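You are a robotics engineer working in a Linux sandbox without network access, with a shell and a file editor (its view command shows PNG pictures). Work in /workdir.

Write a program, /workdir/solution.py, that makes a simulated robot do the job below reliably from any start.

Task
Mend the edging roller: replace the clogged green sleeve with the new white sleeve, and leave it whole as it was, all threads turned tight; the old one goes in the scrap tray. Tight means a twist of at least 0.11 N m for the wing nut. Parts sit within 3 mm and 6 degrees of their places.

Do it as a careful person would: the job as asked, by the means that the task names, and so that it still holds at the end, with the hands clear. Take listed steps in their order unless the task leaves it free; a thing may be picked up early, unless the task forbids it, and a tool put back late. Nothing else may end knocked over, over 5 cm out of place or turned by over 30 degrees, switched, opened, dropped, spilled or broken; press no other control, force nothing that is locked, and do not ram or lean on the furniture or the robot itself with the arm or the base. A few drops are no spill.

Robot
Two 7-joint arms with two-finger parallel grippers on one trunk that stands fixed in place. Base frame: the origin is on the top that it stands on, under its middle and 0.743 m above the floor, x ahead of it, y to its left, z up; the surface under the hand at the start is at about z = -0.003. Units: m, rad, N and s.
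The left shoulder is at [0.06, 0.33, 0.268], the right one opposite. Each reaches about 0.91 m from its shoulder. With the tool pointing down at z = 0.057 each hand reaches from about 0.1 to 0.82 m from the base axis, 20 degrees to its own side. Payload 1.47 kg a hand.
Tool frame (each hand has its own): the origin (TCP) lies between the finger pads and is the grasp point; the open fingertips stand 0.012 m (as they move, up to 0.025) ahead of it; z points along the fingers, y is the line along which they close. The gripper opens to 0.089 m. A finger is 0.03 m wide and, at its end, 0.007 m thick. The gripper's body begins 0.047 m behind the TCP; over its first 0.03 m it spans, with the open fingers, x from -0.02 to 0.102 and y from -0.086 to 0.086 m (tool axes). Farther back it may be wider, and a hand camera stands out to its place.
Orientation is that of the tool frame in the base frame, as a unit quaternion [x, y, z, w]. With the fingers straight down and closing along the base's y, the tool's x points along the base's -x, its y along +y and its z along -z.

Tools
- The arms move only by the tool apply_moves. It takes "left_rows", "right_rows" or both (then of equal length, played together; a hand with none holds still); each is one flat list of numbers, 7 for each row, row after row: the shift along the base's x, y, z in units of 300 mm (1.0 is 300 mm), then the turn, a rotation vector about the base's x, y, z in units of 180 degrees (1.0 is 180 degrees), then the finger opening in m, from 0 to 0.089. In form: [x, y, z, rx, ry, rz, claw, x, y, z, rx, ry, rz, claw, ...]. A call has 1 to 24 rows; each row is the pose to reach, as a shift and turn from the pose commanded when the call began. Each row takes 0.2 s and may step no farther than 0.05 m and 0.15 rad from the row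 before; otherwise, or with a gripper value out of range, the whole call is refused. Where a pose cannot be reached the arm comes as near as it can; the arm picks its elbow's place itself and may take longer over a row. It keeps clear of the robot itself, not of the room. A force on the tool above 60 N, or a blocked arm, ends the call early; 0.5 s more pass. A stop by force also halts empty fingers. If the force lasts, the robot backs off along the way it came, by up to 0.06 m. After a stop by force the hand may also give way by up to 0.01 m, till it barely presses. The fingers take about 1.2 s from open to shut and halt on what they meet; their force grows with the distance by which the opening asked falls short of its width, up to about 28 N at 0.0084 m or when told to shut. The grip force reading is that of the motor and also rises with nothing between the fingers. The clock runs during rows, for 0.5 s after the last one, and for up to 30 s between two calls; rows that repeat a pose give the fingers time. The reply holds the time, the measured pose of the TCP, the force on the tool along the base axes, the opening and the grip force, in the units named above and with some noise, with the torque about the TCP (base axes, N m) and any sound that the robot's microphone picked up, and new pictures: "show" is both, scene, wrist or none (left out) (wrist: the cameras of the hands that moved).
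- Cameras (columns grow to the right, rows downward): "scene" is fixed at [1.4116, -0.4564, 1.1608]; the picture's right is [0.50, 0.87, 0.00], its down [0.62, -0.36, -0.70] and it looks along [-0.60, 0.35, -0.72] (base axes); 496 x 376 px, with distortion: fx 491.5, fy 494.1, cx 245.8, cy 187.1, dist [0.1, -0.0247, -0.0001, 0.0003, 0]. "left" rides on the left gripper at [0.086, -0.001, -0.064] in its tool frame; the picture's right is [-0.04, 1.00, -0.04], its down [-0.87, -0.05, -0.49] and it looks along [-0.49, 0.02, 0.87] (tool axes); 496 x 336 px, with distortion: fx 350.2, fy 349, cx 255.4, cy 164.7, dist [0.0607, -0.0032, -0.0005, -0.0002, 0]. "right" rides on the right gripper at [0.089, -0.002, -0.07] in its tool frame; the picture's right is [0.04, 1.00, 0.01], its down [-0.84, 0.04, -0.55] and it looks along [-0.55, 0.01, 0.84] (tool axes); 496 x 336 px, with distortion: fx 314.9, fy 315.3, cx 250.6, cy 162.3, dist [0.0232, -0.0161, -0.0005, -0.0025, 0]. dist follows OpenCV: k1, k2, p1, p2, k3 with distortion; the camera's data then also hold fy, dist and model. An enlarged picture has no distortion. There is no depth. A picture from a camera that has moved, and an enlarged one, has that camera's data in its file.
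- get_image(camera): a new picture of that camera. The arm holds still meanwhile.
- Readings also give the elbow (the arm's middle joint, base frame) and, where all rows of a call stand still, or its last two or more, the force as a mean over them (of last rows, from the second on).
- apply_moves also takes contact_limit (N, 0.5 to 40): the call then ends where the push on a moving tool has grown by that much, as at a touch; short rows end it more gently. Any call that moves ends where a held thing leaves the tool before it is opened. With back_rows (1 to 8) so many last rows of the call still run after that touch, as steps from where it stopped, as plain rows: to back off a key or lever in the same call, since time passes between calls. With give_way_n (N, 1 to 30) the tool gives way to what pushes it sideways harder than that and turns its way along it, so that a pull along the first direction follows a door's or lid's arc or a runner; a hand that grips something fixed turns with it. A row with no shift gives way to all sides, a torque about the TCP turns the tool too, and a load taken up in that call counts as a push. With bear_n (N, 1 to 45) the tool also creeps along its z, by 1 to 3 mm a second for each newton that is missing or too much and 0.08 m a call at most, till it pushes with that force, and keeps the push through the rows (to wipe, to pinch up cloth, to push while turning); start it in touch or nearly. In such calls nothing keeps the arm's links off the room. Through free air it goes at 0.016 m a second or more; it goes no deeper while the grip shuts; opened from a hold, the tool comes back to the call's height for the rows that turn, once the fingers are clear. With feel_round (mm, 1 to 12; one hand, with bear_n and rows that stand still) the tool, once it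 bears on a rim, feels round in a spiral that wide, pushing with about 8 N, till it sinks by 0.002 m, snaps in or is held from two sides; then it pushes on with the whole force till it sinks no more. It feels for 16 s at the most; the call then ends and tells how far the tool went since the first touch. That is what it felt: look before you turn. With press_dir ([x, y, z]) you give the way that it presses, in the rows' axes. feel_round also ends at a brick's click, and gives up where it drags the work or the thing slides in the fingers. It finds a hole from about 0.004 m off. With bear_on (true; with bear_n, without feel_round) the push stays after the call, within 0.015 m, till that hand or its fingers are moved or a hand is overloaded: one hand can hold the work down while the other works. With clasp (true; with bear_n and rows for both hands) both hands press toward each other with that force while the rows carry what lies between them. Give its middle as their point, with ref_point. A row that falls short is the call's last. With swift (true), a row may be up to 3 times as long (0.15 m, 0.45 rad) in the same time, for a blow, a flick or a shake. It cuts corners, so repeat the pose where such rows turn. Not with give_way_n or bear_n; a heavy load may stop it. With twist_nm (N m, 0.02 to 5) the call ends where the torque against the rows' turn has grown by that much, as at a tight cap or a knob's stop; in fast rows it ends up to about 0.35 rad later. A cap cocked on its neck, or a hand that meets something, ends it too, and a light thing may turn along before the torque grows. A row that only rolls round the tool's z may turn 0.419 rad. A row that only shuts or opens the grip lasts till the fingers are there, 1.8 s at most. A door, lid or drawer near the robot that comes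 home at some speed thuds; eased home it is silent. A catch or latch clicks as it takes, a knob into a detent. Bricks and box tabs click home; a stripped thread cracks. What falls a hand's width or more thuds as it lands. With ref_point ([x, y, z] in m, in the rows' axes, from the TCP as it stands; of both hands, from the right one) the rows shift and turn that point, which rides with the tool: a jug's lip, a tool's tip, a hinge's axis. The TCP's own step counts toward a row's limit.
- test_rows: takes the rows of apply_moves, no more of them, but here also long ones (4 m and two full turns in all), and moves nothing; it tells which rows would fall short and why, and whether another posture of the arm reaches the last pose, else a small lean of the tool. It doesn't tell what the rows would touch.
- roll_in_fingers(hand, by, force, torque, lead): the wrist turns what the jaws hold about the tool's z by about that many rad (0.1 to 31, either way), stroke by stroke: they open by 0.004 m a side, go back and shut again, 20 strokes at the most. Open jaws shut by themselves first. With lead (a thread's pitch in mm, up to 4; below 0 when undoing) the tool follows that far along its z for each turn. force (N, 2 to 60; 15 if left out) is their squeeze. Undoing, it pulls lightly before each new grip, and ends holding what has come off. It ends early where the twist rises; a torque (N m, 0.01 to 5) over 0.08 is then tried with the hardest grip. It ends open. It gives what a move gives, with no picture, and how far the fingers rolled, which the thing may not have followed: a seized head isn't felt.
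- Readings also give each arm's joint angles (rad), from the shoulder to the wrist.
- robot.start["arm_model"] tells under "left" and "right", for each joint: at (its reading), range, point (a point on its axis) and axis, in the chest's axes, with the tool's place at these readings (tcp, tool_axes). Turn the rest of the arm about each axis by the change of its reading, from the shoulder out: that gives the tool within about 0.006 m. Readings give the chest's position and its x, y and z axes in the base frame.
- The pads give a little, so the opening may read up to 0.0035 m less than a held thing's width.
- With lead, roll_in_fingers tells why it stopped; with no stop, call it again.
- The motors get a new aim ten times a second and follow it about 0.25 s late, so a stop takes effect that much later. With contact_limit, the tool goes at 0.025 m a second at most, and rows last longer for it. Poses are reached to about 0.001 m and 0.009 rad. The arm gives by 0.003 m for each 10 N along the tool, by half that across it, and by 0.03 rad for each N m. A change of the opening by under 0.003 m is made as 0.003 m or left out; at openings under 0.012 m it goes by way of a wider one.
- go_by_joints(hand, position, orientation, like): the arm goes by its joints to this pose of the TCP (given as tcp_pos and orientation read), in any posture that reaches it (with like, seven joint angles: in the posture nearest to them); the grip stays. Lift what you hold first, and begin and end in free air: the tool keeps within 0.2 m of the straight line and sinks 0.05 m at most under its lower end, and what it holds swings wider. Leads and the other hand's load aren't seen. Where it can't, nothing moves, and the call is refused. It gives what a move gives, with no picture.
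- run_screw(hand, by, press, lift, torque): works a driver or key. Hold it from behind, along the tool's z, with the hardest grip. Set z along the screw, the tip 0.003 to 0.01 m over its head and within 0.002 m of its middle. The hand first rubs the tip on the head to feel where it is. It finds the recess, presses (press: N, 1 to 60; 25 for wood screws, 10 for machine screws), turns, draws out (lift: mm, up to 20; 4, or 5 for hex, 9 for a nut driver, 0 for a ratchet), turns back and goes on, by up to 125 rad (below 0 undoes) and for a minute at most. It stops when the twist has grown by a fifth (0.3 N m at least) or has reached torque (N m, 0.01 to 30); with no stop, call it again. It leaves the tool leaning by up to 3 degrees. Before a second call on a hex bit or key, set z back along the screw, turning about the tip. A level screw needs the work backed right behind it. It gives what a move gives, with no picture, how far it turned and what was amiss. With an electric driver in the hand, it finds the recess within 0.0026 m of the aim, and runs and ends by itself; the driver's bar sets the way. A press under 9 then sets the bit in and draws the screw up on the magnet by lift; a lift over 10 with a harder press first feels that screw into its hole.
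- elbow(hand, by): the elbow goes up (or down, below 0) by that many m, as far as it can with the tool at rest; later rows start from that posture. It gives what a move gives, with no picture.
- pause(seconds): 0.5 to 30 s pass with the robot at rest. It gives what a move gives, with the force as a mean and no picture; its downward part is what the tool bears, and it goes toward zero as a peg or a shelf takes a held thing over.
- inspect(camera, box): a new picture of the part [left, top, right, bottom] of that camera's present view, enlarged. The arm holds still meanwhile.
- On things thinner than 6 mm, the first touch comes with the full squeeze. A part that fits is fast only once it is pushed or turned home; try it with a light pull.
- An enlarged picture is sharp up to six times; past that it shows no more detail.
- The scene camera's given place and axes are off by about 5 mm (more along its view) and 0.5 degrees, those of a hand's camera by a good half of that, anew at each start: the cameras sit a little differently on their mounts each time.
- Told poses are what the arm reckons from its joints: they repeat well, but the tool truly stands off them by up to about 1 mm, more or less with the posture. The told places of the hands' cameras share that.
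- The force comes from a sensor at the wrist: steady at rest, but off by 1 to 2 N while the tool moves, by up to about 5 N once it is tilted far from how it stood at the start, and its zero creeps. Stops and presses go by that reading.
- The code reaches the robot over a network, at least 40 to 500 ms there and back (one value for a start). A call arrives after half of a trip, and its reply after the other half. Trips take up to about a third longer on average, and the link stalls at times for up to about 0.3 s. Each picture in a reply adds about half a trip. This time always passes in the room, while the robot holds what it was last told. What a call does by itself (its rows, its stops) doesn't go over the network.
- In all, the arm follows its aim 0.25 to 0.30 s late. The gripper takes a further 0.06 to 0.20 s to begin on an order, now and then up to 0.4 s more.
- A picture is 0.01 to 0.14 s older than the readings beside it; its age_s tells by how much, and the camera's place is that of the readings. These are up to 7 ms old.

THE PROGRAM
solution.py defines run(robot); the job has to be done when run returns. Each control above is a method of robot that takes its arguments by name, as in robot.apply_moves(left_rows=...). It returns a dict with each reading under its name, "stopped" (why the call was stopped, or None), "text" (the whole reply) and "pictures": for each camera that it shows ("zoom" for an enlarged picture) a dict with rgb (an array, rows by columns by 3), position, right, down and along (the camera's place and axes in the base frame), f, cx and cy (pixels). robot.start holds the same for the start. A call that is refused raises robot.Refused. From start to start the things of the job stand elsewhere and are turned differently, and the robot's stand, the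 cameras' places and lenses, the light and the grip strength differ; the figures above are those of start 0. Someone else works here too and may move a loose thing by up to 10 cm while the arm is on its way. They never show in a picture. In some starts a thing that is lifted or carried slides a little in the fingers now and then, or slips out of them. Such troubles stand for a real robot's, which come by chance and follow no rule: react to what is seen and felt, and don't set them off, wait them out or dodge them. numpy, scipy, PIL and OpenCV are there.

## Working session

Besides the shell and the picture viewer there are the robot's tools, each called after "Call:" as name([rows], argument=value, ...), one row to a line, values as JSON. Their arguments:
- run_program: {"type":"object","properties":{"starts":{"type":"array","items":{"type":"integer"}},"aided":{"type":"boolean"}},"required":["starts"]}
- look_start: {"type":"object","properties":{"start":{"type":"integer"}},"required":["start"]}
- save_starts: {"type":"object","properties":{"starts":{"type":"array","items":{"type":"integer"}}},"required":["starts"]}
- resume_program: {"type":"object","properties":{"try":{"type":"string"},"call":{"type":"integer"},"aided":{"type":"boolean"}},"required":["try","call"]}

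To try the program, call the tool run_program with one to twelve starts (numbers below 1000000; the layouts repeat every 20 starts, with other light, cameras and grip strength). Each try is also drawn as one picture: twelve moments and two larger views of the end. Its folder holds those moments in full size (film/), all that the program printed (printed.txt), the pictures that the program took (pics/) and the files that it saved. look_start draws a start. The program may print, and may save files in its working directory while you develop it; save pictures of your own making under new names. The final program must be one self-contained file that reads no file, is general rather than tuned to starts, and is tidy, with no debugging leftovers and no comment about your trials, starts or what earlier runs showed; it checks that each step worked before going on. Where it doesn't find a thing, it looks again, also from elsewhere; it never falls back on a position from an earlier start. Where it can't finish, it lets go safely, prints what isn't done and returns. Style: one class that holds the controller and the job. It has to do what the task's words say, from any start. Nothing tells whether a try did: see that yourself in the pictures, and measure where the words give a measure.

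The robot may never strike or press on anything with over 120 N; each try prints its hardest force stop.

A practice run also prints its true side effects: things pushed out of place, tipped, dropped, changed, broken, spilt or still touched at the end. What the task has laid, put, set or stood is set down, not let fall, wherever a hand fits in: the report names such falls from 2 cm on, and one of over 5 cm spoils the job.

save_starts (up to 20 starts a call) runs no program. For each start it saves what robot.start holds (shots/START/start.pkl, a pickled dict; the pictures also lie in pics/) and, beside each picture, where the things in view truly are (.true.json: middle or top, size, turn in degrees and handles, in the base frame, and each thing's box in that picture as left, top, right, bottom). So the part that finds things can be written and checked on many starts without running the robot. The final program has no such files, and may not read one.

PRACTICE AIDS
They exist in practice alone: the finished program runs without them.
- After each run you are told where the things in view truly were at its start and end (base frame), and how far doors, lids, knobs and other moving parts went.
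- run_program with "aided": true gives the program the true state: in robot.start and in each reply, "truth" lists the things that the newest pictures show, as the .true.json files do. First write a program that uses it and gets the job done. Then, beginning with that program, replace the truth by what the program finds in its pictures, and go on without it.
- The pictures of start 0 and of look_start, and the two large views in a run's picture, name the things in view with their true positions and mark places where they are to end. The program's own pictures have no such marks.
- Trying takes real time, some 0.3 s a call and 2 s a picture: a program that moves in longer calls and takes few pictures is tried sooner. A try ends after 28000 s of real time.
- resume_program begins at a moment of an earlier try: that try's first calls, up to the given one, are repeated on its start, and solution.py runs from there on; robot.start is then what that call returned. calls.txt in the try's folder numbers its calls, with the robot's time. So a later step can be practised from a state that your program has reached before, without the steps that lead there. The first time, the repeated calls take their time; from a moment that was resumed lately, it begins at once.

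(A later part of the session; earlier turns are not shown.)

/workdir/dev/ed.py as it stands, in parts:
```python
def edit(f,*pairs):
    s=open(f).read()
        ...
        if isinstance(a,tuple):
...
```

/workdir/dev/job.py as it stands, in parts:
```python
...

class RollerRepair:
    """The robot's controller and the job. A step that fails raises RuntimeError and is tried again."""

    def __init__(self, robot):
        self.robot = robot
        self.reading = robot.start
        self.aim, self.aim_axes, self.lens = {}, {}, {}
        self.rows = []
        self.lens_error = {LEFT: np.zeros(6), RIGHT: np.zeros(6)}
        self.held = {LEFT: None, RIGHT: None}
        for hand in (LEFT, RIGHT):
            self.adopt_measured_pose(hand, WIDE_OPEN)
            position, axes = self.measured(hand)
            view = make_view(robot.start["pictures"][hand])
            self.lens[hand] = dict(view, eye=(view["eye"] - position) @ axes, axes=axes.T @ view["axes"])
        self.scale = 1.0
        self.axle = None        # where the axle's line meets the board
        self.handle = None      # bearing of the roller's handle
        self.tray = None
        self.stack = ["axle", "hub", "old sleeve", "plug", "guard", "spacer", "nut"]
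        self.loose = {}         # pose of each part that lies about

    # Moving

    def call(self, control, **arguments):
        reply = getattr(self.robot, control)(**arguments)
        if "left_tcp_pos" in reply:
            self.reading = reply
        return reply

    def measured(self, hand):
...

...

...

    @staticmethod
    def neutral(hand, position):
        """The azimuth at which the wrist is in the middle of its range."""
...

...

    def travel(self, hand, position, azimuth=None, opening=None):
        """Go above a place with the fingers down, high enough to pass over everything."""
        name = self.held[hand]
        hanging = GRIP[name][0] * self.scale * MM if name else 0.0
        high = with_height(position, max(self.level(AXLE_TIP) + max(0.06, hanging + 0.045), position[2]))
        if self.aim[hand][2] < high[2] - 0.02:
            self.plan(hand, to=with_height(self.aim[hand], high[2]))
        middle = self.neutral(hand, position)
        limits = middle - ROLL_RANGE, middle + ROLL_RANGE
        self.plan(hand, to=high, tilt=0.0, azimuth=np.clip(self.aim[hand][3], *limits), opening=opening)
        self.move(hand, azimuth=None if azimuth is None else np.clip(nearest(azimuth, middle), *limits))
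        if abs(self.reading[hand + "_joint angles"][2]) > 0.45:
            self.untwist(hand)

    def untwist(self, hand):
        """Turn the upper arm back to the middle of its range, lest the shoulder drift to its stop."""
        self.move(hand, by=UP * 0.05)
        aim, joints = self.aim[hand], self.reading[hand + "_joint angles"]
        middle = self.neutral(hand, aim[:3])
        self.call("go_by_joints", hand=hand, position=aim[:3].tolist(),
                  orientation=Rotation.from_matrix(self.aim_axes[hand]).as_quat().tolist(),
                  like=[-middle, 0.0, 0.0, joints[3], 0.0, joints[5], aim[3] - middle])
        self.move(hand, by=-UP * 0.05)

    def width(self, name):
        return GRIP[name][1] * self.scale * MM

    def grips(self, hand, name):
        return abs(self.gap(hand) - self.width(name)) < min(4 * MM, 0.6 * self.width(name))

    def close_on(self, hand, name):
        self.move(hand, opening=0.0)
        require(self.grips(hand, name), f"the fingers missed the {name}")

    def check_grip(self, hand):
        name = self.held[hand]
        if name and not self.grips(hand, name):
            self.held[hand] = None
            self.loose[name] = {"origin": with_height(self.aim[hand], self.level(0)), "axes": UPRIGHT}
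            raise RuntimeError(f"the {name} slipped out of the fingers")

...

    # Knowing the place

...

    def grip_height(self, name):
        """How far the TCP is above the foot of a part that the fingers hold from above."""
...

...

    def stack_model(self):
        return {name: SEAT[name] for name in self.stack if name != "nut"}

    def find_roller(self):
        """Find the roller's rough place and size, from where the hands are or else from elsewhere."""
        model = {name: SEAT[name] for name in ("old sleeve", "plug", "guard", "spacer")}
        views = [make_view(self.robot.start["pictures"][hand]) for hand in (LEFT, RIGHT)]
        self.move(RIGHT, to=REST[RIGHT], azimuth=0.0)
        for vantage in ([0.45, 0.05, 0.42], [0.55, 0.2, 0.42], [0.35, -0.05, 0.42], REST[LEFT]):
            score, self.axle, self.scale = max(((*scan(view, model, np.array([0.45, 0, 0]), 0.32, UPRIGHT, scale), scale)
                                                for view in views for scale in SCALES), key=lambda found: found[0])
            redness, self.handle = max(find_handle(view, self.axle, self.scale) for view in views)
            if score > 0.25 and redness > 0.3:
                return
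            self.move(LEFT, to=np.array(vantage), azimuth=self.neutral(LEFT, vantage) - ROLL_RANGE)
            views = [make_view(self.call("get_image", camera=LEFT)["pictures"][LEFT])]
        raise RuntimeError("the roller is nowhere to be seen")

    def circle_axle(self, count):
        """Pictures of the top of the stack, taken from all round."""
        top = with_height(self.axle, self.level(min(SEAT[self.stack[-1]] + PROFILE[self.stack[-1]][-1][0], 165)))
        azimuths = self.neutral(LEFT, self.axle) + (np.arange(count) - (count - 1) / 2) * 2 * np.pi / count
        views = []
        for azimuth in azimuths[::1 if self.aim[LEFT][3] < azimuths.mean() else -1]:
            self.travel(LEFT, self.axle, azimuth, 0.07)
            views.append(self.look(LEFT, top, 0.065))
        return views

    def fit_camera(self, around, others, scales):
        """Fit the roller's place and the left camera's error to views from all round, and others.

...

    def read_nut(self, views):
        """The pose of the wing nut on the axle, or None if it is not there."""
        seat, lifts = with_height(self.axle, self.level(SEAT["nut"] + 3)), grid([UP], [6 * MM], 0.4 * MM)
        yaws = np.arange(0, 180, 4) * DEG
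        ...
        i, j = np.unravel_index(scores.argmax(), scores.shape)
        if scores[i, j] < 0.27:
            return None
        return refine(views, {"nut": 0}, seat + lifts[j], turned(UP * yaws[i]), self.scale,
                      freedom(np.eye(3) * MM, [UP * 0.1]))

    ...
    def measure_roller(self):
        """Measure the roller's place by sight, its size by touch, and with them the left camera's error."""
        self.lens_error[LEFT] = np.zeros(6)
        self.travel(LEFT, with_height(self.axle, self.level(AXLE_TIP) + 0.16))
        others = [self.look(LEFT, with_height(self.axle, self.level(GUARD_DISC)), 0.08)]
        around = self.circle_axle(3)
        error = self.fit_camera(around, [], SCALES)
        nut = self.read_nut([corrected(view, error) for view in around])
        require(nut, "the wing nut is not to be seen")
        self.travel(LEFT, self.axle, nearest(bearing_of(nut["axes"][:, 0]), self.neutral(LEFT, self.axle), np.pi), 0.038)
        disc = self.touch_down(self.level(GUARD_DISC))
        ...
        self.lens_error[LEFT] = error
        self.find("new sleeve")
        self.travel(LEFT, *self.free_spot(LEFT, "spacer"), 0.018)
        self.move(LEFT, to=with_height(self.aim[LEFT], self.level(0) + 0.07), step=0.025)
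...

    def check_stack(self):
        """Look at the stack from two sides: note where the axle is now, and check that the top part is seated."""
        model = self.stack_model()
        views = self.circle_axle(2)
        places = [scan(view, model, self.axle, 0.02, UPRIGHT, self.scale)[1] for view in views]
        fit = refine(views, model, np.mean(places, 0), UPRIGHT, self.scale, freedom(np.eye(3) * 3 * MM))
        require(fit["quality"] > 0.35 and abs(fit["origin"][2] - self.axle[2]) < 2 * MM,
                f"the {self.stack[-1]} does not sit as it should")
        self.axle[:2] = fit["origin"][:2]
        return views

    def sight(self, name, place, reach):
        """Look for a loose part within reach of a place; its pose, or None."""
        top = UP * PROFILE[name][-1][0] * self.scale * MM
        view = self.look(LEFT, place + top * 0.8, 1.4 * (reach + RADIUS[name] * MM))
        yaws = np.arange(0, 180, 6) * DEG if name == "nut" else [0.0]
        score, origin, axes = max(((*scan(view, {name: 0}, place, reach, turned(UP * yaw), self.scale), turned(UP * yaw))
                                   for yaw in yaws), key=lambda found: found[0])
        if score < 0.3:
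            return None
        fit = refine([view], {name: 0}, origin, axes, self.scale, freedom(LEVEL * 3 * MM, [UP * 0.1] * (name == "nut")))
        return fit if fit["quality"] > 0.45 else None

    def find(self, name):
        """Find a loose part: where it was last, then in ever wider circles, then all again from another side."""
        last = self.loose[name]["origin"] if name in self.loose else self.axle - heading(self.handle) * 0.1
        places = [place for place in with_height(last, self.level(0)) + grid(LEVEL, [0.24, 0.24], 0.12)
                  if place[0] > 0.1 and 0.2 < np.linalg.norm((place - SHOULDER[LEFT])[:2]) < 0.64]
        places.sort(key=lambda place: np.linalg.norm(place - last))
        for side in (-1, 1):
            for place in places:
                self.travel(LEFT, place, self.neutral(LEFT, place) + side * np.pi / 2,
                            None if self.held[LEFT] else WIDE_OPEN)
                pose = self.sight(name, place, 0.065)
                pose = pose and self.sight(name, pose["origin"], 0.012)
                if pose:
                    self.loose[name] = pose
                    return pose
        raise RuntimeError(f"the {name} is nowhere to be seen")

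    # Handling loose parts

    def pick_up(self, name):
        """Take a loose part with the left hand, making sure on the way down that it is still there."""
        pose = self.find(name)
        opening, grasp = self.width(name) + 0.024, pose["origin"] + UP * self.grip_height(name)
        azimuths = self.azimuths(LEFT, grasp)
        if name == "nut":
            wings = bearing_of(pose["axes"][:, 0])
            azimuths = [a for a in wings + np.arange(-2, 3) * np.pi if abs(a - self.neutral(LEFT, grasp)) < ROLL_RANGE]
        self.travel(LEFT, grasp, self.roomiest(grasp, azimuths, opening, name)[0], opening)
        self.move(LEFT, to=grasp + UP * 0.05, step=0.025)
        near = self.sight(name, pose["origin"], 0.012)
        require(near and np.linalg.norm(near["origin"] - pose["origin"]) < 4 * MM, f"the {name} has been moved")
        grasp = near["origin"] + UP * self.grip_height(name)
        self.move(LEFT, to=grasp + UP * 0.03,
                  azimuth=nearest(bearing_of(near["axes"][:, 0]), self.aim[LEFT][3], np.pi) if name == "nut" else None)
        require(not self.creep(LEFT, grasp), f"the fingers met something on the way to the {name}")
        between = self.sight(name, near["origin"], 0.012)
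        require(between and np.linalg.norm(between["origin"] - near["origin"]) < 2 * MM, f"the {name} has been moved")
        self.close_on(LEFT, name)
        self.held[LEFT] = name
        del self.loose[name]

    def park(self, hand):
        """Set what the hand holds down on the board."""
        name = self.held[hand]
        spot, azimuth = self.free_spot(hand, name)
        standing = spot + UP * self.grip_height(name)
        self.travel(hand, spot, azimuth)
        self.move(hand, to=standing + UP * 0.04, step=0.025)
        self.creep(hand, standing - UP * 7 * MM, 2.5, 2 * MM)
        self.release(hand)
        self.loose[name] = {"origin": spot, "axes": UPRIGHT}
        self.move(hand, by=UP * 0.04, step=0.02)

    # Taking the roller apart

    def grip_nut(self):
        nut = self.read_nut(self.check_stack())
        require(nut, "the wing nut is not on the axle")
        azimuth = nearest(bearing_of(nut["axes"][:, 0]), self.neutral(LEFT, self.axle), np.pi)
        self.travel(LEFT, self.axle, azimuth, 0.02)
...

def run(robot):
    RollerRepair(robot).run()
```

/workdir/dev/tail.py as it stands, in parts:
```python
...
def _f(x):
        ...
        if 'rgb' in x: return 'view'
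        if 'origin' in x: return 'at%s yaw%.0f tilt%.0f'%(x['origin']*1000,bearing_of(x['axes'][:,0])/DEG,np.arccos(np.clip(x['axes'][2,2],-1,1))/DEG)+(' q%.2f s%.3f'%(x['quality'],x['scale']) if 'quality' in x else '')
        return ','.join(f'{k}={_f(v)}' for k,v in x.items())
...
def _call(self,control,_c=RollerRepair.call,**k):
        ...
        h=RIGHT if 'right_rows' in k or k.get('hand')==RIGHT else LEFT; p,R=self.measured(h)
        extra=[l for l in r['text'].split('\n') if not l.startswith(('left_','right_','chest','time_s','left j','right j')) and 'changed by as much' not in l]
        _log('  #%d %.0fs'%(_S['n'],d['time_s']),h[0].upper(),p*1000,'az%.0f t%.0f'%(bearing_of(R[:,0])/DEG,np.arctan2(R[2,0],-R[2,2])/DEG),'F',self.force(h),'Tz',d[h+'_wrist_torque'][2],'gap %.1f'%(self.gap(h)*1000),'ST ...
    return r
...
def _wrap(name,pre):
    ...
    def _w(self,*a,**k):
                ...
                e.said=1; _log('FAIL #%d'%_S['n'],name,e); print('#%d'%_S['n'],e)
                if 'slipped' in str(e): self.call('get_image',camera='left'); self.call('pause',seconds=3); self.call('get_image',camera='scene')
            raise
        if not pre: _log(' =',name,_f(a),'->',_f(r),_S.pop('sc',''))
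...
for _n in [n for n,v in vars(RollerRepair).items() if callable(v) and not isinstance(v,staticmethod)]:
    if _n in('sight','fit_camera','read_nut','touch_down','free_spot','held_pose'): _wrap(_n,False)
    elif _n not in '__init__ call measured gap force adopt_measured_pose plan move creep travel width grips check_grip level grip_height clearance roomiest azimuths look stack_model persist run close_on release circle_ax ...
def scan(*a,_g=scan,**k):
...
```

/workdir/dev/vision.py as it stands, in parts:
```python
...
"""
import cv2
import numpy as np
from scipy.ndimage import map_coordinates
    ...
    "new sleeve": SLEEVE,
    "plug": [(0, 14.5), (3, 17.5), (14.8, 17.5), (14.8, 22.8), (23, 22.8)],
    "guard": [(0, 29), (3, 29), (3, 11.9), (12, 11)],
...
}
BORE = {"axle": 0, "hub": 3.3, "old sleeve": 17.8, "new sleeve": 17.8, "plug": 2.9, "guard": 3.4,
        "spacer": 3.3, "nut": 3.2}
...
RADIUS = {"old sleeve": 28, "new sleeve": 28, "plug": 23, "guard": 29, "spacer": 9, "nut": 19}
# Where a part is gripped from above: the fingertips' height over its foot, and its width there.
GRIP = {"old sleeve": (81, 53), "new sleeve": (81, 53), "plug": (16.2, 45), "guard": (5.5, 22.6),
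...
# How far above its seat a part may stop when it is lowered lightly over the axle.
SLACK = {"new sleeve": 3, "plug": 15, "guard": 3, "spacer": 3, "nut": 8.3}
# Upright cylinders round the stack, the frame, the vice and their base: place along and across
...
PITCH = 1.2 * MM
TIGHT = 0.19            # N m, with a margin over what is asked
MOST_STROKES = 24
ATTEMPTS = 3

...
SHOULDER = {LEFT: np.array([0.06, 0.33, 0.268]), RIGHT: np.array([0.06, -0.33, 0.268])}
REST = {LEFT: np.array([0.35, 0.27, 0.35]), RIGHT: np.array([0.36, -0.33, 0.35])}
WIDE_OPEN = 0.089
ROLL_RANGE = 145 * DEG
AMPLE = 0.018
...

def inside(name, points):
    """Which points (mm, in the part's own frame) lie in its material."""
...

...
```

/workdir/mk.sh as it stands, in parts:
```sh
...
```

View /workdir/tmp/m.png

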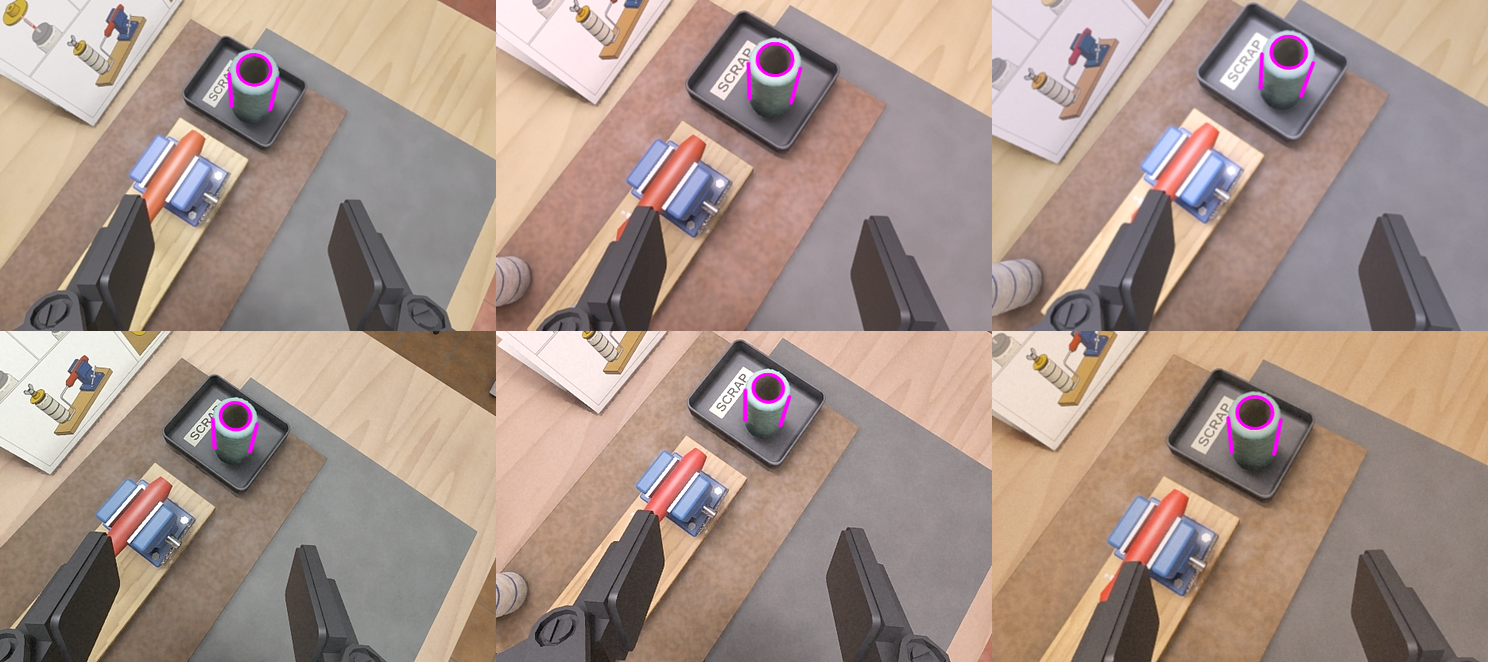

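```bash
cd /workdir && cp dev/job.py dev/job_011.py && cp dev/vision.py dev/vision_011.py && cat > tmp/e.py <<'EOF'
import sys; sys.path.insert(0,'dev')
from ed import edit
edit('dev/vision.py',
'(14.8, 17.5), (14.8, 22.8), (23, 22.8)]','(14, 17.5), (14, 23), (22, 23), (23, 22)]',
'"plug": 2.9','"plug": 3.1',
'import cv2\n','from contextlib import suppress\n\nimport cv2\n',
'# Where a part is gripped from above','''# The least score of an outline in a close view that counts as seeing the part.
LEAST_SCORE = {"old sleeve": 0.36, "new sleeve": 0.36, "plug": 0.38, "guard": 0.42, "spacer": 0.46, "nut": 0.25}
# The ways in which a part can rest: how far its axis leans (degrees), and the height of its middle.
RESTS = {"old sleeve": [(0, 50)], "new sleeve": [(0, 50)], "plug": [(0, 11.5)], "guard": [(0, 6)],
         "spacer": [(0, 4.5)], "nut": [(0, 5.7)]}
# Where a part is gripped from above''',
'"nut": 8.3}','"nut": 11}',
'TIGHT = 0.19 ','TIGHT = 0.24 ',
'ATTEMPTS = 3','ATTEMPTS = 5',
'RIGHT: np.array([0.36, -0.33, 0.35])}','RIGHT: np.array([0.36, -0.39, 0.35])}\nVANTAGES = np.array([[0.32, 0.04, 0.41], [0.42, 0.2, 0.41], [0.45, -0.08, 0.41], [0.2, 0.04, 0.41]])',
'def inside(name, points):','''def attitudes(name, lean):
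    """The part's axes for all the distinct ways that it can be turned while it leans by this angle."""
    if abs(np.sin(lean)) < 0.1:
        span = 180 if name == "nut" else 1
    else:
        span = 360 if name in ("nut", "plug") else 180
    return [turned(UP * yaw * DEG) @ turned([lean, 0, 0]) for yaw in range(0, span, 4)]


def inside(name, points):''')

edit('dev/job.py',
('class RollerRepair:','    # Moving'),'''class RollerRepair:
    """The robot's controller and the job. A step that fails raises RuntimeError and is tried again."""

    def __init__(self, robot):
        self.robot = robot
        self.reading = robot.start
        self.aim, self.aim_axes, self.lens = {}, {}, {}
        self.rows = []
        self.lens_error = {LEFT: np.zeros(6), RIGHT: np.zeros(6)}
        for hand in (LEFT, RIGHT):
            self.adopt_measured_pose(hand, WIDE_OPEN)
            position, axes = self.measured(hand)
            view = make_view(robot.start["pictures"][hand])
            self.lens[hand] = dict(view, eye=(view["eye"] - position) @ axes, axes=axes.T @ view["axes"])
        self.held = {LEFT: None, RIGHT: None}
        self.hold = {}                      # the foot of the held part in each hand's frame
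        self.scale = 1.0
        self.axle = np.zeros(3)             # where the axle's line meets the board
        self.handle = None                  # bearing of the roller's handle
        self.tray = None
        self.stack = {name: foot for name, foot in SEAT.items() if name != "new sleeve"}
        self.loose = {}                     # pose of each part that lies about
        self.lost = None                    # a part that has to be looked for
        self.scrapped = False

''',
'''        reply = getattr(self.robot, control)(**arguments)
''','''        try:
            reply = getattr(self.robot, control)(**arguments)
        except self.robot.Refused as refusal:
            raise RuntimeError(f"the robot refused a move: {refusal}") from refusal
''',
('    def travel(','    # Knowing the place'),'''    def travel(self, hand, position, azimuth=None, opening=None):
        """Go above a place, high enough to pass over everything; an empty hand points its fingers down."""
        hanging = -self.to_foot(hand)[2] if self.held[hand] else 0.0
        high = with_height(position, max(self.level(AXLE_TIP) + max(0.06, hanging + 0.024), position[2]))
        if self.aim[hand][2] < high[2] - 0.02:
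            self.plan(hand, to=with_height(self.aim[hand], high[2]))
        middle = self.neutral(hand, position)
        limits = middle - ROLL_RANGE, middle + ROLL_RANGE
        self.plan(hand, to=high, tilt=None if self.held[hand] else 0.0, azimuth=np.clip(self.aim[hand][3], *limits),
                  opening=opening)
        self.plan(hand, azimuth=None if azimuth is None else np.clip(nearest(azimuth, middle), *limits))
        self.move(hand)
        reached = self.measured(hand)[0]
        self.aim[hand][:3] = np.clip(high, reached - BACKLASH, reached + BACKLASH)
        self.untwist(hand)

    def untwist(self, hand):
        """If the upper arm or the wrist has drifted round, bring the arm back into its plain posture."""
        joints = self.reading[hand + "_joint angles"]
        if abs(joints[2]) < (0.45 if hand == LEFT else 1.2) and abs(joints[4]) < 1.5:
            return
        place = self.aim[hand][:3].copy()
        middle, side = self.neutral(hand, place), 1 if hand == LEFT else -1
        plain = [-side * middle, 0.0, 0.0, joints[3], 0.0, abs(joints[5]), side * (self.aim[hand][3] - middle)]
        for like in (joints, plain):
            reply = self.call("go_by_joints", hand=hand, position=(place + UP * 0.05).tolist(), like=like,
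                              orientation=Rotation.from_matrix(self.aim_axes[hand]).as_quat().tolist())
            self.aim[hand][:3] = place + UP * 0.05
            if reply["stopped"]:
                self.adopt_measured_pose(hand, self.aim[hand][5])
            self.check_grip(hand)
            require(not reply["stopped"], f"the {hand} hand was stopped on its way")
        self.move(hand, to=place)

    def width(self, name):
        return GRIP[name][1] * self.scale * MM

    def grips(self, hand, name):
        return abs(self.gap(hand) - self.width(name)) < min(4 * MM, 0.6 * self.width(name))

    def close_on(self, hand, name):
        self.move(hand, opening=0.0)
        require(self.grips(hand, name), f"the fingers missed the {name}")

    def take(self, hand, name, foot):
        """Grip a part whose foot is at this place; from now on it rides with the hand."""
        self.close_on(hand, name)
        self.held[hand] = name
        self.hold[hand] = (foot - self.measured(hand)[0]) @ self.aim_axes[hand] * [1, 0, 1]
        self.loose.pop(name, None)
        self.stack.pop(name, None)

    def to_foot(self, hand):
        """The way from the TCP to the foot of the part that the hand holds."""
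        return self.aim_axes[hand] @ self.hold[hand]

    def check_grip(self, hand):
        name = self.held[hand]
        if name and not self.grips(hand, name):
            self.held[hand] = None
            self.mark_lost(name, self.aim[hand])
            raise RuntimeError(f"the {name} slipped out of the fingers")

    def mark_lost(self, name, place):
        self.lost = name
        self.stack.pop(name, None)
        self.loose[name] = {"origin": with_height(place, self.level(0)), "axes": UPRIGHT}

    def release(self, hand):
        self.held[hand] = None
        self.move(hand, opening=self.gap(hand) + 0.02)

    def withdraw(self, hand):
        """Open the hand, draw it back along its fingers and take it to its place of rest."""
        if np.linalg.norm(self.aim[hand][:3] - REST[hand]) < 0.01:
            return
        if self.aim[hand][5] == 0:
            self.release(hand)
        if self.aim[hand][2] < self.level(AXLE_TIP) + 0.05:
            self.move(hand, by=-self.aim_axes[hand][:, 2] * 0.08, step=0.02)
        self.untwist(hand)
        self.travel(hand, REST[hand])

''',
'''    def grip_height(self, name):''','''    def on_axle(self, height):
        return with_height(self.axle, self.level(height))

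    def length(self, name):
        return PROFILE[name][-1][0] * self.scale * MM

    def middle(self, name, pose):
        return pose["origin"] + pose["axes"][:, 2] * self.length(name) / 2

    def grip_height(self, name):''',
('    def stack_model(','    def fit_camera'),'''    def stack_model(self):
        return {name: foot for name, foot in self.stack.items() if name != "nut"}

    def find_roller(self, scales):
        """Find the roller's rough place and size from one vantage after another."""
        model = dict(list(self.stack_model().items())[-4:])
        for vantage in VANTAGES:
            self.travel(LEFT, vantage, np.pi, WIDE_OPEN)
            ahead = with_height(vantage + heading(0.0) * 0.13, self.level(0))
            view = self.look(LEFT, ahead, 1.0)
            score, axle, scale = max(((*scan(view, model, ahead, 0.32, UPRIGHT, scale), scale) for scale in scales),
                                     key=lambda found: found[0])
            redness, handle = find_handle(view, axle, scale)
            if score > 0.25 and redness > 0.3:
                self.axle, self.scale, self.handle = axle, scale, handle
                return
        raise RuntimeError("the roller is nowhere to be seen")

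    def circle_axle(self, count):
        """Pictures of the top of the stack, taken from all round."""
        name, foot = list(self.stack.items())[-1]
        top = self.on_axle(min(foot + PROFILE[name][-1][0], 165))
        azimuths = self.neutral(LEFT, self.axle) + (np.arange(count) - (count - 1) / 2) * 2 * np.pi / count
        views = []
        for azimuth in azimuths[::1 if self.aim[LEFT][3] < azimuths.mean() else -1]:
            self.travel(LEFT, self.axle, azimuth, 0.07)
            views.append(self.look(LEFT, top, 0.065))
        return views

''',
'''        """The pose of the wing nut on the axle, or None if it is not there."""
        seat, lifts = with_height(self.axle, self.level(SEAT["nut"] + 3)), grid([UP], [6 * MM], 0.4 * MM)''',
'''        """The pose of the wing nut on the axle."""
        seat, lifts = self.on_axle(SEAT["nut"] + 4), grid([UP], [7 * MM], 0.4 * MM)''',
'''        if scores[i, j] < 0.27:
            return None
''','''        if scores[i, j] < LEAST_SCORE["nut"]:
            self.mark_lost("nut", self.axle)
            raise RuntimeError("the wing nut is not on the axle")
''',
'''        self.lens_error[LEFT] = np.zeros(6)
        self.travel(LEFT, with_height(self.axle, self.level(AXLE_TIP) + 0.16))
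        others = [self.look(LEFT, with_height(self.axle, self.level(GUARD_DISC)), 0.08)]''',
'''        self.lens_error[LEFT] = np.zeros(6)
        self.untwist(LEFT)
        self.travel(RIGHT, REST[RIGHT], 0.0)
        self.find_roller(SCALES)
        self.travel(LEFT, self.on_axle(AXLE_TIP) + UP * 0.16)
        others = [self.look(LEFT, self.on_axle(GUARD_DISC), 0.08)]''',
'''        require(nut, "the wing nut is not to be seen")
''','',
'''        self.find("new sleeve")
''','''        self.search("new sleeve", self.axle - heading(self.handle) * 0.1)
''',
('    def check_stack(','    # Handling loose parts'),'''    def check_stack(self):
        """Look at the stack from two sides: note where the axle is now, and check that the top part is seated."""
        model = self.stack_model()
        views = self.circle_axle(2)
        places = [scan(view, model, self.axle, 0.02, UPRIGHT, self.scale)[1] for view in views]
        fit = refine(views, model, np.mean(places, 0), UPRIGHT, self.scale, freedom(np.eye(3) * 3 * MM))
        if fit["quality"] < 0.35 or abs(fit["origin"][2] - self.axle[2]) > 2 * MM:
            top = list(self.stack)[-1]
            self.find_roller([self.scale])
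            if top in GRIP:
                self.mark_lost(top, self.axle)
            raise RuntimeError(f"the {top} does not sit where it should")
        self.axle[:2] = fit["origin"][:2]
        return views

    def sight(self, name, middle, reach=0.012, lean=0.0, share=1.0, hand=LEFT):
        """Look for a part whose middle is within reach of a point; its pose, or None.

        A share below 1 lets a less clear match pass.
        """
        view = self.look(hand, middle, 1.4 * (reach + max(RADIUS[name] * MM, self.length(name) / 2)))
        model, half = {name: 0}, self.length(name) / 2
        _, origin, axes = max(((*scan(view, model, middle - axes[:, 2] * half, reach, axes, self.scale), axes)
                               for axes in attitudes(name, lean)), key=lambda found: found[0])
        fit = refine([view], model, origin, axes, self.scale, freedom(LEVEL * 3 * MM, [UP * 0.1]))
        score = match(view, model, fit["origin"], fit["axes"], self.scale, np.zeros((1, 3)), 0.7)[0]
        return dict(fit, view=view, lean=lean, score=score) if score > share * LEAST_SCORE[name] else None

    def examine(self, name, pose):
        """Look at a likely part from two sides, which also tells its height; its pose, or None."""
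        views, middle = [], self.middle(name, pose)
        for side in (-1, 1):
            self.travel(LEFT, middle, self.neutral(LEFT, middle) + side * np.pi / 2, WIDE_OPEN)
            ray = unit(pose["view"]["eye"] - middle)
            view = self.look(LEFT, middle, 0.05 + self.length(name))
            shifts = grid([ray], [0.03], 0.3 * MM)
            middle = middle + shifts[match(view, {name: 0}, pose["origin"], pose["axes"], self.scale, shifts).argmax()]
            pose = self.sight(name, middle, lean=pose["lean"], share=0.8)
            if not pose:
                return None
            views.append(pose["view"])
            middle = self.middle(name, pose)
        return dict(pose, **refine(views, {name: 0}, pose["origin"], pose["axes"], self.scale,
                                   freedom(np.eye(3) * 3 * MM, [UP * 0.1])))

    def search(self, name, last):
        """Search ever farther round a place for a loose part, from one side after another."""
        places = sorted(with_height(last, self.level(0)) + grid(LEVEL, [0.24, 0.24], 0.08),
                        key=lambda place: np.linalg.norm(place - last))
        vantage = with_height(np.clip(last[:2], [0.25, -0.05], [0.5, 0.3]), self.level(AXLE_TIP) + 0.16)
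        for azimuth in self.neutral(LEFT, vantage) + np.array([-45, 45, 135, -135]) * DEG:
            for lean, height in RESTS[name]:
                for place in places:
                    ahead, aside = (vantage - place)[:2] @ turned(UP * azimuth)[:2, :2]
                    if abs(aside) > ahead + 0.13 or ahead < -0.05 or place[0] < 0.1:
                        continue
                    if np.linalg.norm(self.aim[LEFT][:4] - np.r_[vantage, azimuth]) > 0.01:
                        self.travel(LEFT, vantage, azimuth, WIDE_OPEN)
                    pose = self.sight(name, place + UP * height * self.scale * MM, 0.04, lean * DEG, 0.7)
                    pose = pose and self.sight(name, self.middle(name, pose), lean=lean * DEG, share=0.8)
                    pose = pose and self.examine(name, pose)
                    if pose:
                        self.loose[name] = pose
                        return pose
        raise RuntimeError(f"the {name} is nowhere to be seen")

    def find(self, name):
        """The pose of a loose part, which is looked for first where it stood last."""
        last = self.loose[name]["origin"]
        self.travel(LEFT, last, self.neutral(LEFT, last) - np.pi / 2, WIDE_OPEN)
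        self.loose[name] = self.sight(name, last + UP * self.length(name) / 2) or self.search(name, last)
        return self.loose[name]

    def find_lost(self):
        """Look for the lost part on the axle, and else round the place where it was lost."""
        name = self.lost
        self.travel(LEFT, self.axle, opening=WIDE_OPEN)
        feet = np.arange(SEAT[name], SEAT[name] + 16 if PROFILE[name] is SLEEVE else AXLE_TIP, 4)
        poses = [self.sight(name, self.on_axle(foot) + UP * self.length(name) / 2, share=0.8) for foot in feet]
        pose = max(poses, key=lambda found: found["score"] if found else 0)
        pose = pose and self.examine(name, pose)
        if pose:
            lift = (pose["origin"][2] - self.level(SEAT[name])) / (self.scale * MM)
            self.stack[name] = SEAT[name] + (lift if lift > 2 else 0)
            del self.loose[name]
        else:
            self.search(name, self.loose[name]["origin"])
        self.lost = None

''',
('    def pick_up(','def run(robot):'),'''    def pick_up(self, name):
        """Take a loose part with the left hand, making sure on the way down that it is still there."""
        pose = self.find(name)
        opening, grasp = self.width(name) + 0.024, pose["origin"] + UP * self.grip_height(name)
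        azimuths = self.azimuths(LEFT, grasp)
        if name == "nut":
            wings = bearing_of(pose["axes"][:, 0])
            azimuths = [a for a in wings + np.arange(-2, 3) * np.pi if abs(a - self.neutral(LEFT, grasp)) < ROLL_RANGE]
        self.travel(LEFT, grasp, self.roomiest(grasp, azimuths, opening, name)[0], opening)
        self.move(LEFT, to=grasp + UP * 0.05, step=0.025)
        pose = self.still_there(name, pose, 4 * MM)
        grasp = pose["origin"] + UP * self.grip_height(name)
        self.move(LEFT, to=grasp + UP * 0.03,
                  azimuth=nearest(bearing_of(pose["axes"][:, 0]), self.aim[LEFT][3], np.pi) if name == "nut" else None)
        require(not self.creep(LEFT, grasp), f"the fingers met something on the way to the {name}")
        self.still_there(name, pose, 2 * MM)
        self.take(LEFT, name, pose["origin"])

    def still_there(self, name, pose, tolerance):
        seen = self.sight(name, self.middle(name, pose), share=0.8)
        require(seen and np.linalg.norm(seen["origin"] - pose["origin"]) < tolerance, f"the {name} has been moved")
        return seen

    def park(self, hand):
        """Set what the hand holds down on the board."""
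        name = self.held[hand]
        spot, azimuth = self.free_spot(hand, name)
        self.travel(hand, spot, azimuth)
        standing = spot - self.to_foot(hand)
        self.move(hand, to=standing + UP * 0.04, step=0.025)
        self.creep(hand, standing - UP * 0.01, 2.5, 2 * MM)
        self.release(hand)
        self.loose[name] = {"origin": spot, "axes": UPRIGHT}
        self.move(hand, by=UP * 0.04, step=0.02)

    # Taking the roller apart

    def grip_nut(self):
        """Take the nut on the axle by its wings; gives the upward force with the fingers still open."""
        nut = self.read_nut(self.check_stack())
        azimuth = nearest(bearing_of(nut["axes"][:, 0]), self.neutral(LEFT, self.axle), np.pi)
        self.travel(LEFT, self.axle, azimuth, 0.02)
        require(not self.creep(LEFT, with_height(self.axle, nut["origin"][2] + self.grip_height("nut"))),
                "the fingers met something on the way to the nut")
        rest = self.force(LEFT)[2]
        self.close_on(LEFT, "nut")
        return rest

    def regrip_nut(self, azimuth):
        """Let go of the wings, turn back to this azimuth and take them again; gives the force as grip_nut does."""
        self.plan(LEFT, opening=0.05 * self.scale)
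        self.move(LEFT, azimuth=azimuth)
        rest = self.force(LEFT)[2]
        self.close_on(LEFT, "nut")
        return rest

    def plan_turn(self, azimuth, turn_step=0.4):
        """Plan a turn of the gripped nut that follows the thread."""
        self.plan(LEFT, by=UP * PITCH * (azimuth - self.aim[LEFT][3]) / (2 * np.pi), azimuth=azimuth, turn_step=turn_step)

    def nut_holds(self, rest):
        """Pull lightly at the nut; if the thread holds it, go back."""
        for pulled in (2 * MM, 4 * MM):
            self.move(LEFT, by=UP * 2 * MM)
            if rest - self.force(LEFT)[2] > 1.3:
                self.plan(LEFT, by=-UP * pulled)
                return True
        return False

    def unscrew_nut(self):
        """Undo the nut in half turns till it comes free in the fingers."""
        middle = self.neutral(LEFT, self.axle)
        rest = self.grip_nut()
        for _ in range(MOST_STROKES):
            self.plan_turn(middle + np.pi / 2)
            if not self.nut_holds(rest):
                self.take(LEFT, "nut", self.aim[LEFT][:3] - UP * self.grip_height("nut"))
                return
            rest = self.regrip_nut(middle - np.pi / 2)
        raise RuntimeError("the wing nut does not come off")

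    def grip_on_axle(self, name):
        """Take hold of the top part; the plug is eased out while the right hand holds the sleeve."""
        self.check_stack()
        self.travel(LEFT, self.axle, opening=self.width(name) + 0.02)
        if name == "plug":
            self.steady_sleeve()
        foot = self.on_axle(self.stack[name])
        require(not self.creep(LEFT, foot + UP * self.grip_height(name)), f"the fingers met something above the {name}")
        self.take(LEFT, name, foot)
        if name == "plug":
            self.move(LEFT, by=UP * 0.016, step=MM)

    def lift_clear(self, hand):
        """Raise the held part above the axle's tip, and tell whether it came freely."""
        rise = self.level(AXLE_TIP) + 0.018 - (self.aim[hand][:3] + self.to_foot(hand))[2]
        return rise < MM or not self.creep(hand, self.aim[hand][:3] + UP * rise, 15.0)

    def take_off(self, name):
        """Take the top part off the axle and park it, clear of the other loose parts as they stand now."""
        if name not in self.stack:
            return
        for other in list(self.loose):
            self.find(other)
        if name == "nut":
            self.unscrew_nut()
        else:
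            self.grip_on_axle(name)
        require(self.lift_clear(LEFT), f"the {name} sticks on the axle")
        self.withdraw(RIGHT)
        self.park(LEFT)

    def steady_sleeve(self):
        """Hold the sleeve from the side with the right hand, whose camera hangs below the left hand."""
        middle = self.on_axle(112)
        azimuth = self.roomiest(middle, np.arange(-110, -69, 10) * DEG, 0.08, "axle", -55 * DEG)[0]
        self.travel(LEFT, self.axle, azimuth + np.pi)
        self.plan(RIGHT, azimuth=azimuth, opening=0.078)
        self.move(RIGHT, to=middle + heading(azimuth) * 0.088 + UP * 0.04, tilt=-55 * DEG)
        require(not self.creep(RIGHT, middle + heading(azimuth) * 8 * MM, 6.0), "the right hand met something")
        self.close_on(RIGHT, "old sleeve")

    def grip_old_sleeve(self):
        """Take the old sleeve with the right hand, tilted outward so that it reaches as far as the tray."""
        if "old sleeve" in self.stack:
            self.check_stack()
            foot = self.on_axle(self.stack["old sleeve"])
        else:
            foot = self.find("old sleeve")["origin"]
        self.travel(LEFT, REST[LEFT])
        azimuth = self.neutral(RIGHT, foot) - 8 * DEG
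        grasp = foot + UP * 87 * self.scale * MM - heading(azimuth) * 4 * MM
        self.plan(RIGHT, azimuth=azimuth, opening=0.08)
        self.plan(RIGHT, to=grasp - heading(azimuth) * 0.06 + UP * 0.09, tilt=45 * DEG)
        self.move(RIGHT, to=grasp - heading(azimuth) * 0.06 + UP * 0.025, step=0.02)
        require(not self.creep(RIGHT, grasp, 6.0), "the right hand met something")
        self.take(RIGHT, "old sleeve", foot)

    def face_tray(self, place):
        """Bring the tilted right hand to where its camera looks ahead at this place."""
        azimuth = self.neutral(RIGHT, place) + 0.1
        self.move(RIGHT, to=with_height(place - heading(azimuth) * 0.19, self.level(AXLE_TIP) + 0.115),
                  azimuth=azimuth, tilt=45 * DEG)
        self.untwist(RIGHT)

    def locate_tray(self):
        """Find the tray, looking first beyond the roller's handle."""
        last = self.axle + heading(self.handle) * 0.33 if self.tray is None else self.tray
        for place in sorted(last + grid(LEVEL, [0.1, 0.2], 0.1), key=lambda place: np.linalg.norm(place - last)):
            if np.linalg.norm((place - SHOULDER[RIGHT])[:2]) < 0.93:
                self.face_tray(place)
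                score, found = find_tray(self.look(RIGHT, place, 0.4), place, self.handle, 0.08)
                if score > 0.72:
                    self.tray = found
                    return
        raise RuntimeError("the scrap tray is nowhere to be seen")

    def stand_in_tray(self):
        self.locate_tray()
        azimuth = self.neutral(RIGHT, self.tray) + 0.1
        spot = self.tray - heading(self.handle + 1.2) * 0.015 + UP * 4 * MM
        standing = spot - tool_axes(azimuth, 45 * DEG) @ self.hold[RIGHT]
        self.plan(RIGHT, to=standing + UP * 0.135 - heading(azimuth) * 0.03, azimuth=azimuth)
        self.move(RIGHT, to=standing + UP * 0.055, step=0.02)
        self.creep(RIGHT, standing - UP * 0.012, 4.0, 3 * MM)
        require(self.aim[RIGHT][2] < standing[2] + 0.02, "the old sleeve met the tray's rim")
        self.release(RIGHT)
        self.scrapped = True
        self.move(RIGHT, by=UP * 0.03 - self.aim_axes[RIGHT][:, 2] * 0.07, step=0.02)

    def sleeve_in_tray(self):
        self.face_tray(self.tray)
        return any(self.sight("old sleeve", self.tray + UP * (height * self.scale + 4) * MM, 0.04, lean * DEG, 0.9, RIGHT)
                   for lean, height in RESTS["old sleeve"])

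    def scrap_sleeve(self):
        """Lift the old sleeve off the axle and stand it in the tray."""
        if not self.scrapped:
            if not self.held[RIGHT]:
                self.grip_old_sleeve()
            require(self.lift_clear(RIGHT), "the old sleeve sticks on the axle")
            self.stand_in_tray()
        require(self.sleeve_in_tray(), "the old sleeve is not to be seen in the tray")
        self.withdraw(RIGHT)
        self.check_stack()

    # Putting it together

    def put_on(self, name):
        """Fetch a part and seat it on the axle; one that is caught high on the axle is first taken off again."""
        if self.stack.get(name, 0) > SEAT[name] + SLACK[name]:
            self.take_off(name)
        if name not in self.stack:
            highest = self.level(SEAT[name] + SLACK[name])
            if name == "nut":
                self.travel(LEFT, self.axle, opening=0.0)
                highest = self.touch_down(self.level(AXLE_TIP)) - 2 * MM
            self.pick_up(name)
            self.lower_onto_axle(name, highest)
        if name == "plug":
            self.press_plug()
        if name == "nut":
            self.tighten_nut()
        else:
            self.check_stack()

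    def lower_onto_axle(self, name, highest):
        """Lower the held part till its foot is below the highest level allowed; where it catches, push, then feel."""
        self.travel(LEFT, self.axle, self.neutral(LEFT, self.axle) + 80 * DEG if name == "nut" else None)
        to_foot = self.to_foot(LEFT)
        self.move(LEFT, to=self.on_axle(AXLE_TIP) + UP * 0.015 - to_foot, step=0.02)
        for push, feel in ((4.0, False), (10.0, False), (4.0, True), (4.0, True)):
            if feel:
                self.feel_for_hole()
            self.creep(LEFT, with_height(self.aim[LEFT], self.level(SEAT[name] - 5) - to_foot[2]), push, 2.5 * MM)
            if self.measured(LEFT)[0][2] + to_foot[2] < highest:
                self.plan(LEFT, by=UP * 0.5 * MM)
                self.release(LEFT)
                self.stack[name] = SEAT[name]
                self.move(LEFT, by=UP * 0.025, step=0.015)
                return
        raise RuntimeError(f"the {name} does not go onto the axle")

    def feel_for_hole(self):
        """Feel round with the held part till it sinks, then ease the sideways push."""
        self.plan(LEFT)
        self.plan(LEFT)
        self.move(LEFT, {"bear_n": 8, "feel_round": 3})
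        self.adopt_measured_pose(LEFT, 0.0)
        self.move(LEFT, by=with_height(self.force(LEFT), 0) * 0.2 * MM)

    def press_plug(self):
        """Push the plug home with the fingertips, on both sides of the axle."""
        home = self.level(SEAT["guard"])
        self.travel(LEFT, self.axle, opening=0.018)
        for push in (20.0, 36.0):
            self.creep(LEFT, with_height(self.axle, home + 0.02), 4.0)
            self.creep(LEFT, with_height(self.axle, home + 0.01), push, 1.3 * MM)
            self.move(LEFT, by=UP * 0.015)
            if self.touch_down(home) < home + 1.5 * MM:
                self.stack["plug"] = SEAT["plug"]
                return
        raise RuntimeError("the plug does not go home")

    def tighten_nut(self):
        """Turn the nut down in half turns till it bears, tighten it slowly and see that it sits on the spacer."""
        middle = self.neutral(LEFT, self.axle)
        self.grip_nut()
        for _ in range(MOST_STROKES):
            self.plan_turn(middle - np.pi / 2, 0.14)
            if self.move(LEFT, {"twist_nm": 0.07}) or self.twist() > 0.1:
                break
            self.regrip_nut(middle + np.pi / 2)
        limit = self.aim[LEFT][3] - 0.8
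        while self.twist() < TIGHT and self.aim[LEFT][3] > limit:
            self.move(LEFT, azimuth=self.aim[LEFT][3] - 0.012)
        require(self.twist() >= TIGHT, "the wing nut does not come tight")
        self.release(LEFT)
        self.move(LEFT, by=UP * 0.025, step=0.015)
        if self.read_nut(self.check_stack())["origin"][2] > self.level(SEAT["nut"]) + 2.5 * MM:
            self.take_off("nut")
            raise RuntimeError("the wing nut came tight above the spacer")

    # The job

    def free_left_hand(self):
        """Set down what the left hand carries; a part that sticks on the axle is left there."""
        self.rows = []
        name = self.held[LEFT]
        if name and not self.lift_clear(LEFT):
            self.release(LEFT)
            self.mark_lost(name, self.axle)
        if not self.held[RIGHT]:
            self.withdraw(RIGHT)
        if self.held[LEFT]:
            self.park(LEFT)
        self.withdraw(LEFT)

    def recover(self):
        """After a trouble, clear the hands and find out afresh how things stand."""
        self.free_left_hand()
        if self.lost:
            self.find_lost()
        if self.loose and not self.held[RIGHT]:
            self.check_stack()

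    def persist(self, step, *arguments):
        for attempt in range(ATTEMPTS):
            try:
                if attempt:
                    self.recover()
                step(*arguments)
                return
            except RuntimeError:
                if attempt == ATTEMPTS - 1:
                    raise

    def give_up(self):
        """Set down what the hands hold and take them clear, as far as that can be done."""
        with suppress(RuntimeError):
            self.free_left_hand()
        with suppress(RuntimeError):
            if self.held[RIGHT] and self.lift_clear(RIGHT):
                self.park(RIGHT)
            self.withdraw(RIGHT)

    def run(self):
        steps = [("measure the roller", self.measure_roller),
                 *((f"take off the {name}", self.take_off, name) for name in ("nut", "spacer", "guard", "plug")),
                 ("scrap the old sleeve", self.scrap_sleeve),
                 *((f"put on the {name}", self.put_on, name) for name in ("new sleeve", "plug", "guard", "spacer", "nut"))]
        for done, (_, *step) in enumerate(steps):
            try:
                self.persist(*step)
            except RuntimeError as trouble:
                self.give_up()
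                print(f"Stopped, as {trouble}. Not done: {', '.join(task for task, *_ in steps[done:])}.")
                return
        self.give_up()


''',
'''    @staticmethod
    def neutral''','''    def twist(self):
        return self.reading["left_wrist_torque"][2]

    @staticmethod
    def neutral''')
edit('dev/vision.py','WIDE_OPEN = 0.089','WIDE_OPEN = 0.089\nBACKLASH = 0.6 * MM')
s=open('dev/job.py').read().replace('give_up','clear_hands'); open('dev/job.py','w').write(s)
edit('dev/tail.py',
"turn_nut play hanging'","take to_foot on_axle length middle twist untwist withdraw still_there plan_turn face_tray'",
"('sight','fit_camera'","('sight','examine','fit_camera'",
"if 'quality' in x else '')","if 'quality' in x else '')+(' sc%.2f'%x['score'] if 'score' in x else '')",
"'STOP' if r['stopped'] else '',","'STOP' if r['stopped'] else '',*(['J',np.array(d[h+'_joint angles'])] if control=='go_by_joints' or h==RIGHT else []),",
"and 'changed by as much' not in l","and 'changed by as much' not in l and ('stops so far' not in l or r['stopped'])",
"""                if 'slipped' in str(e): self.call('get_image',camera='left'); self.call('pause',seconds=3); self.call('get_image',camera='scene')
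""","")
EOF
python3 tmp/e.py && ./mk.sh && python3 -m pyflakes solution.py 2>/dev/null | head; grep -n "Refused" -r runs/*/printed.txt dev/base.py | head -3
```

```text
runs/002_start1/printed.txt:3:['Refused', 'start']
```

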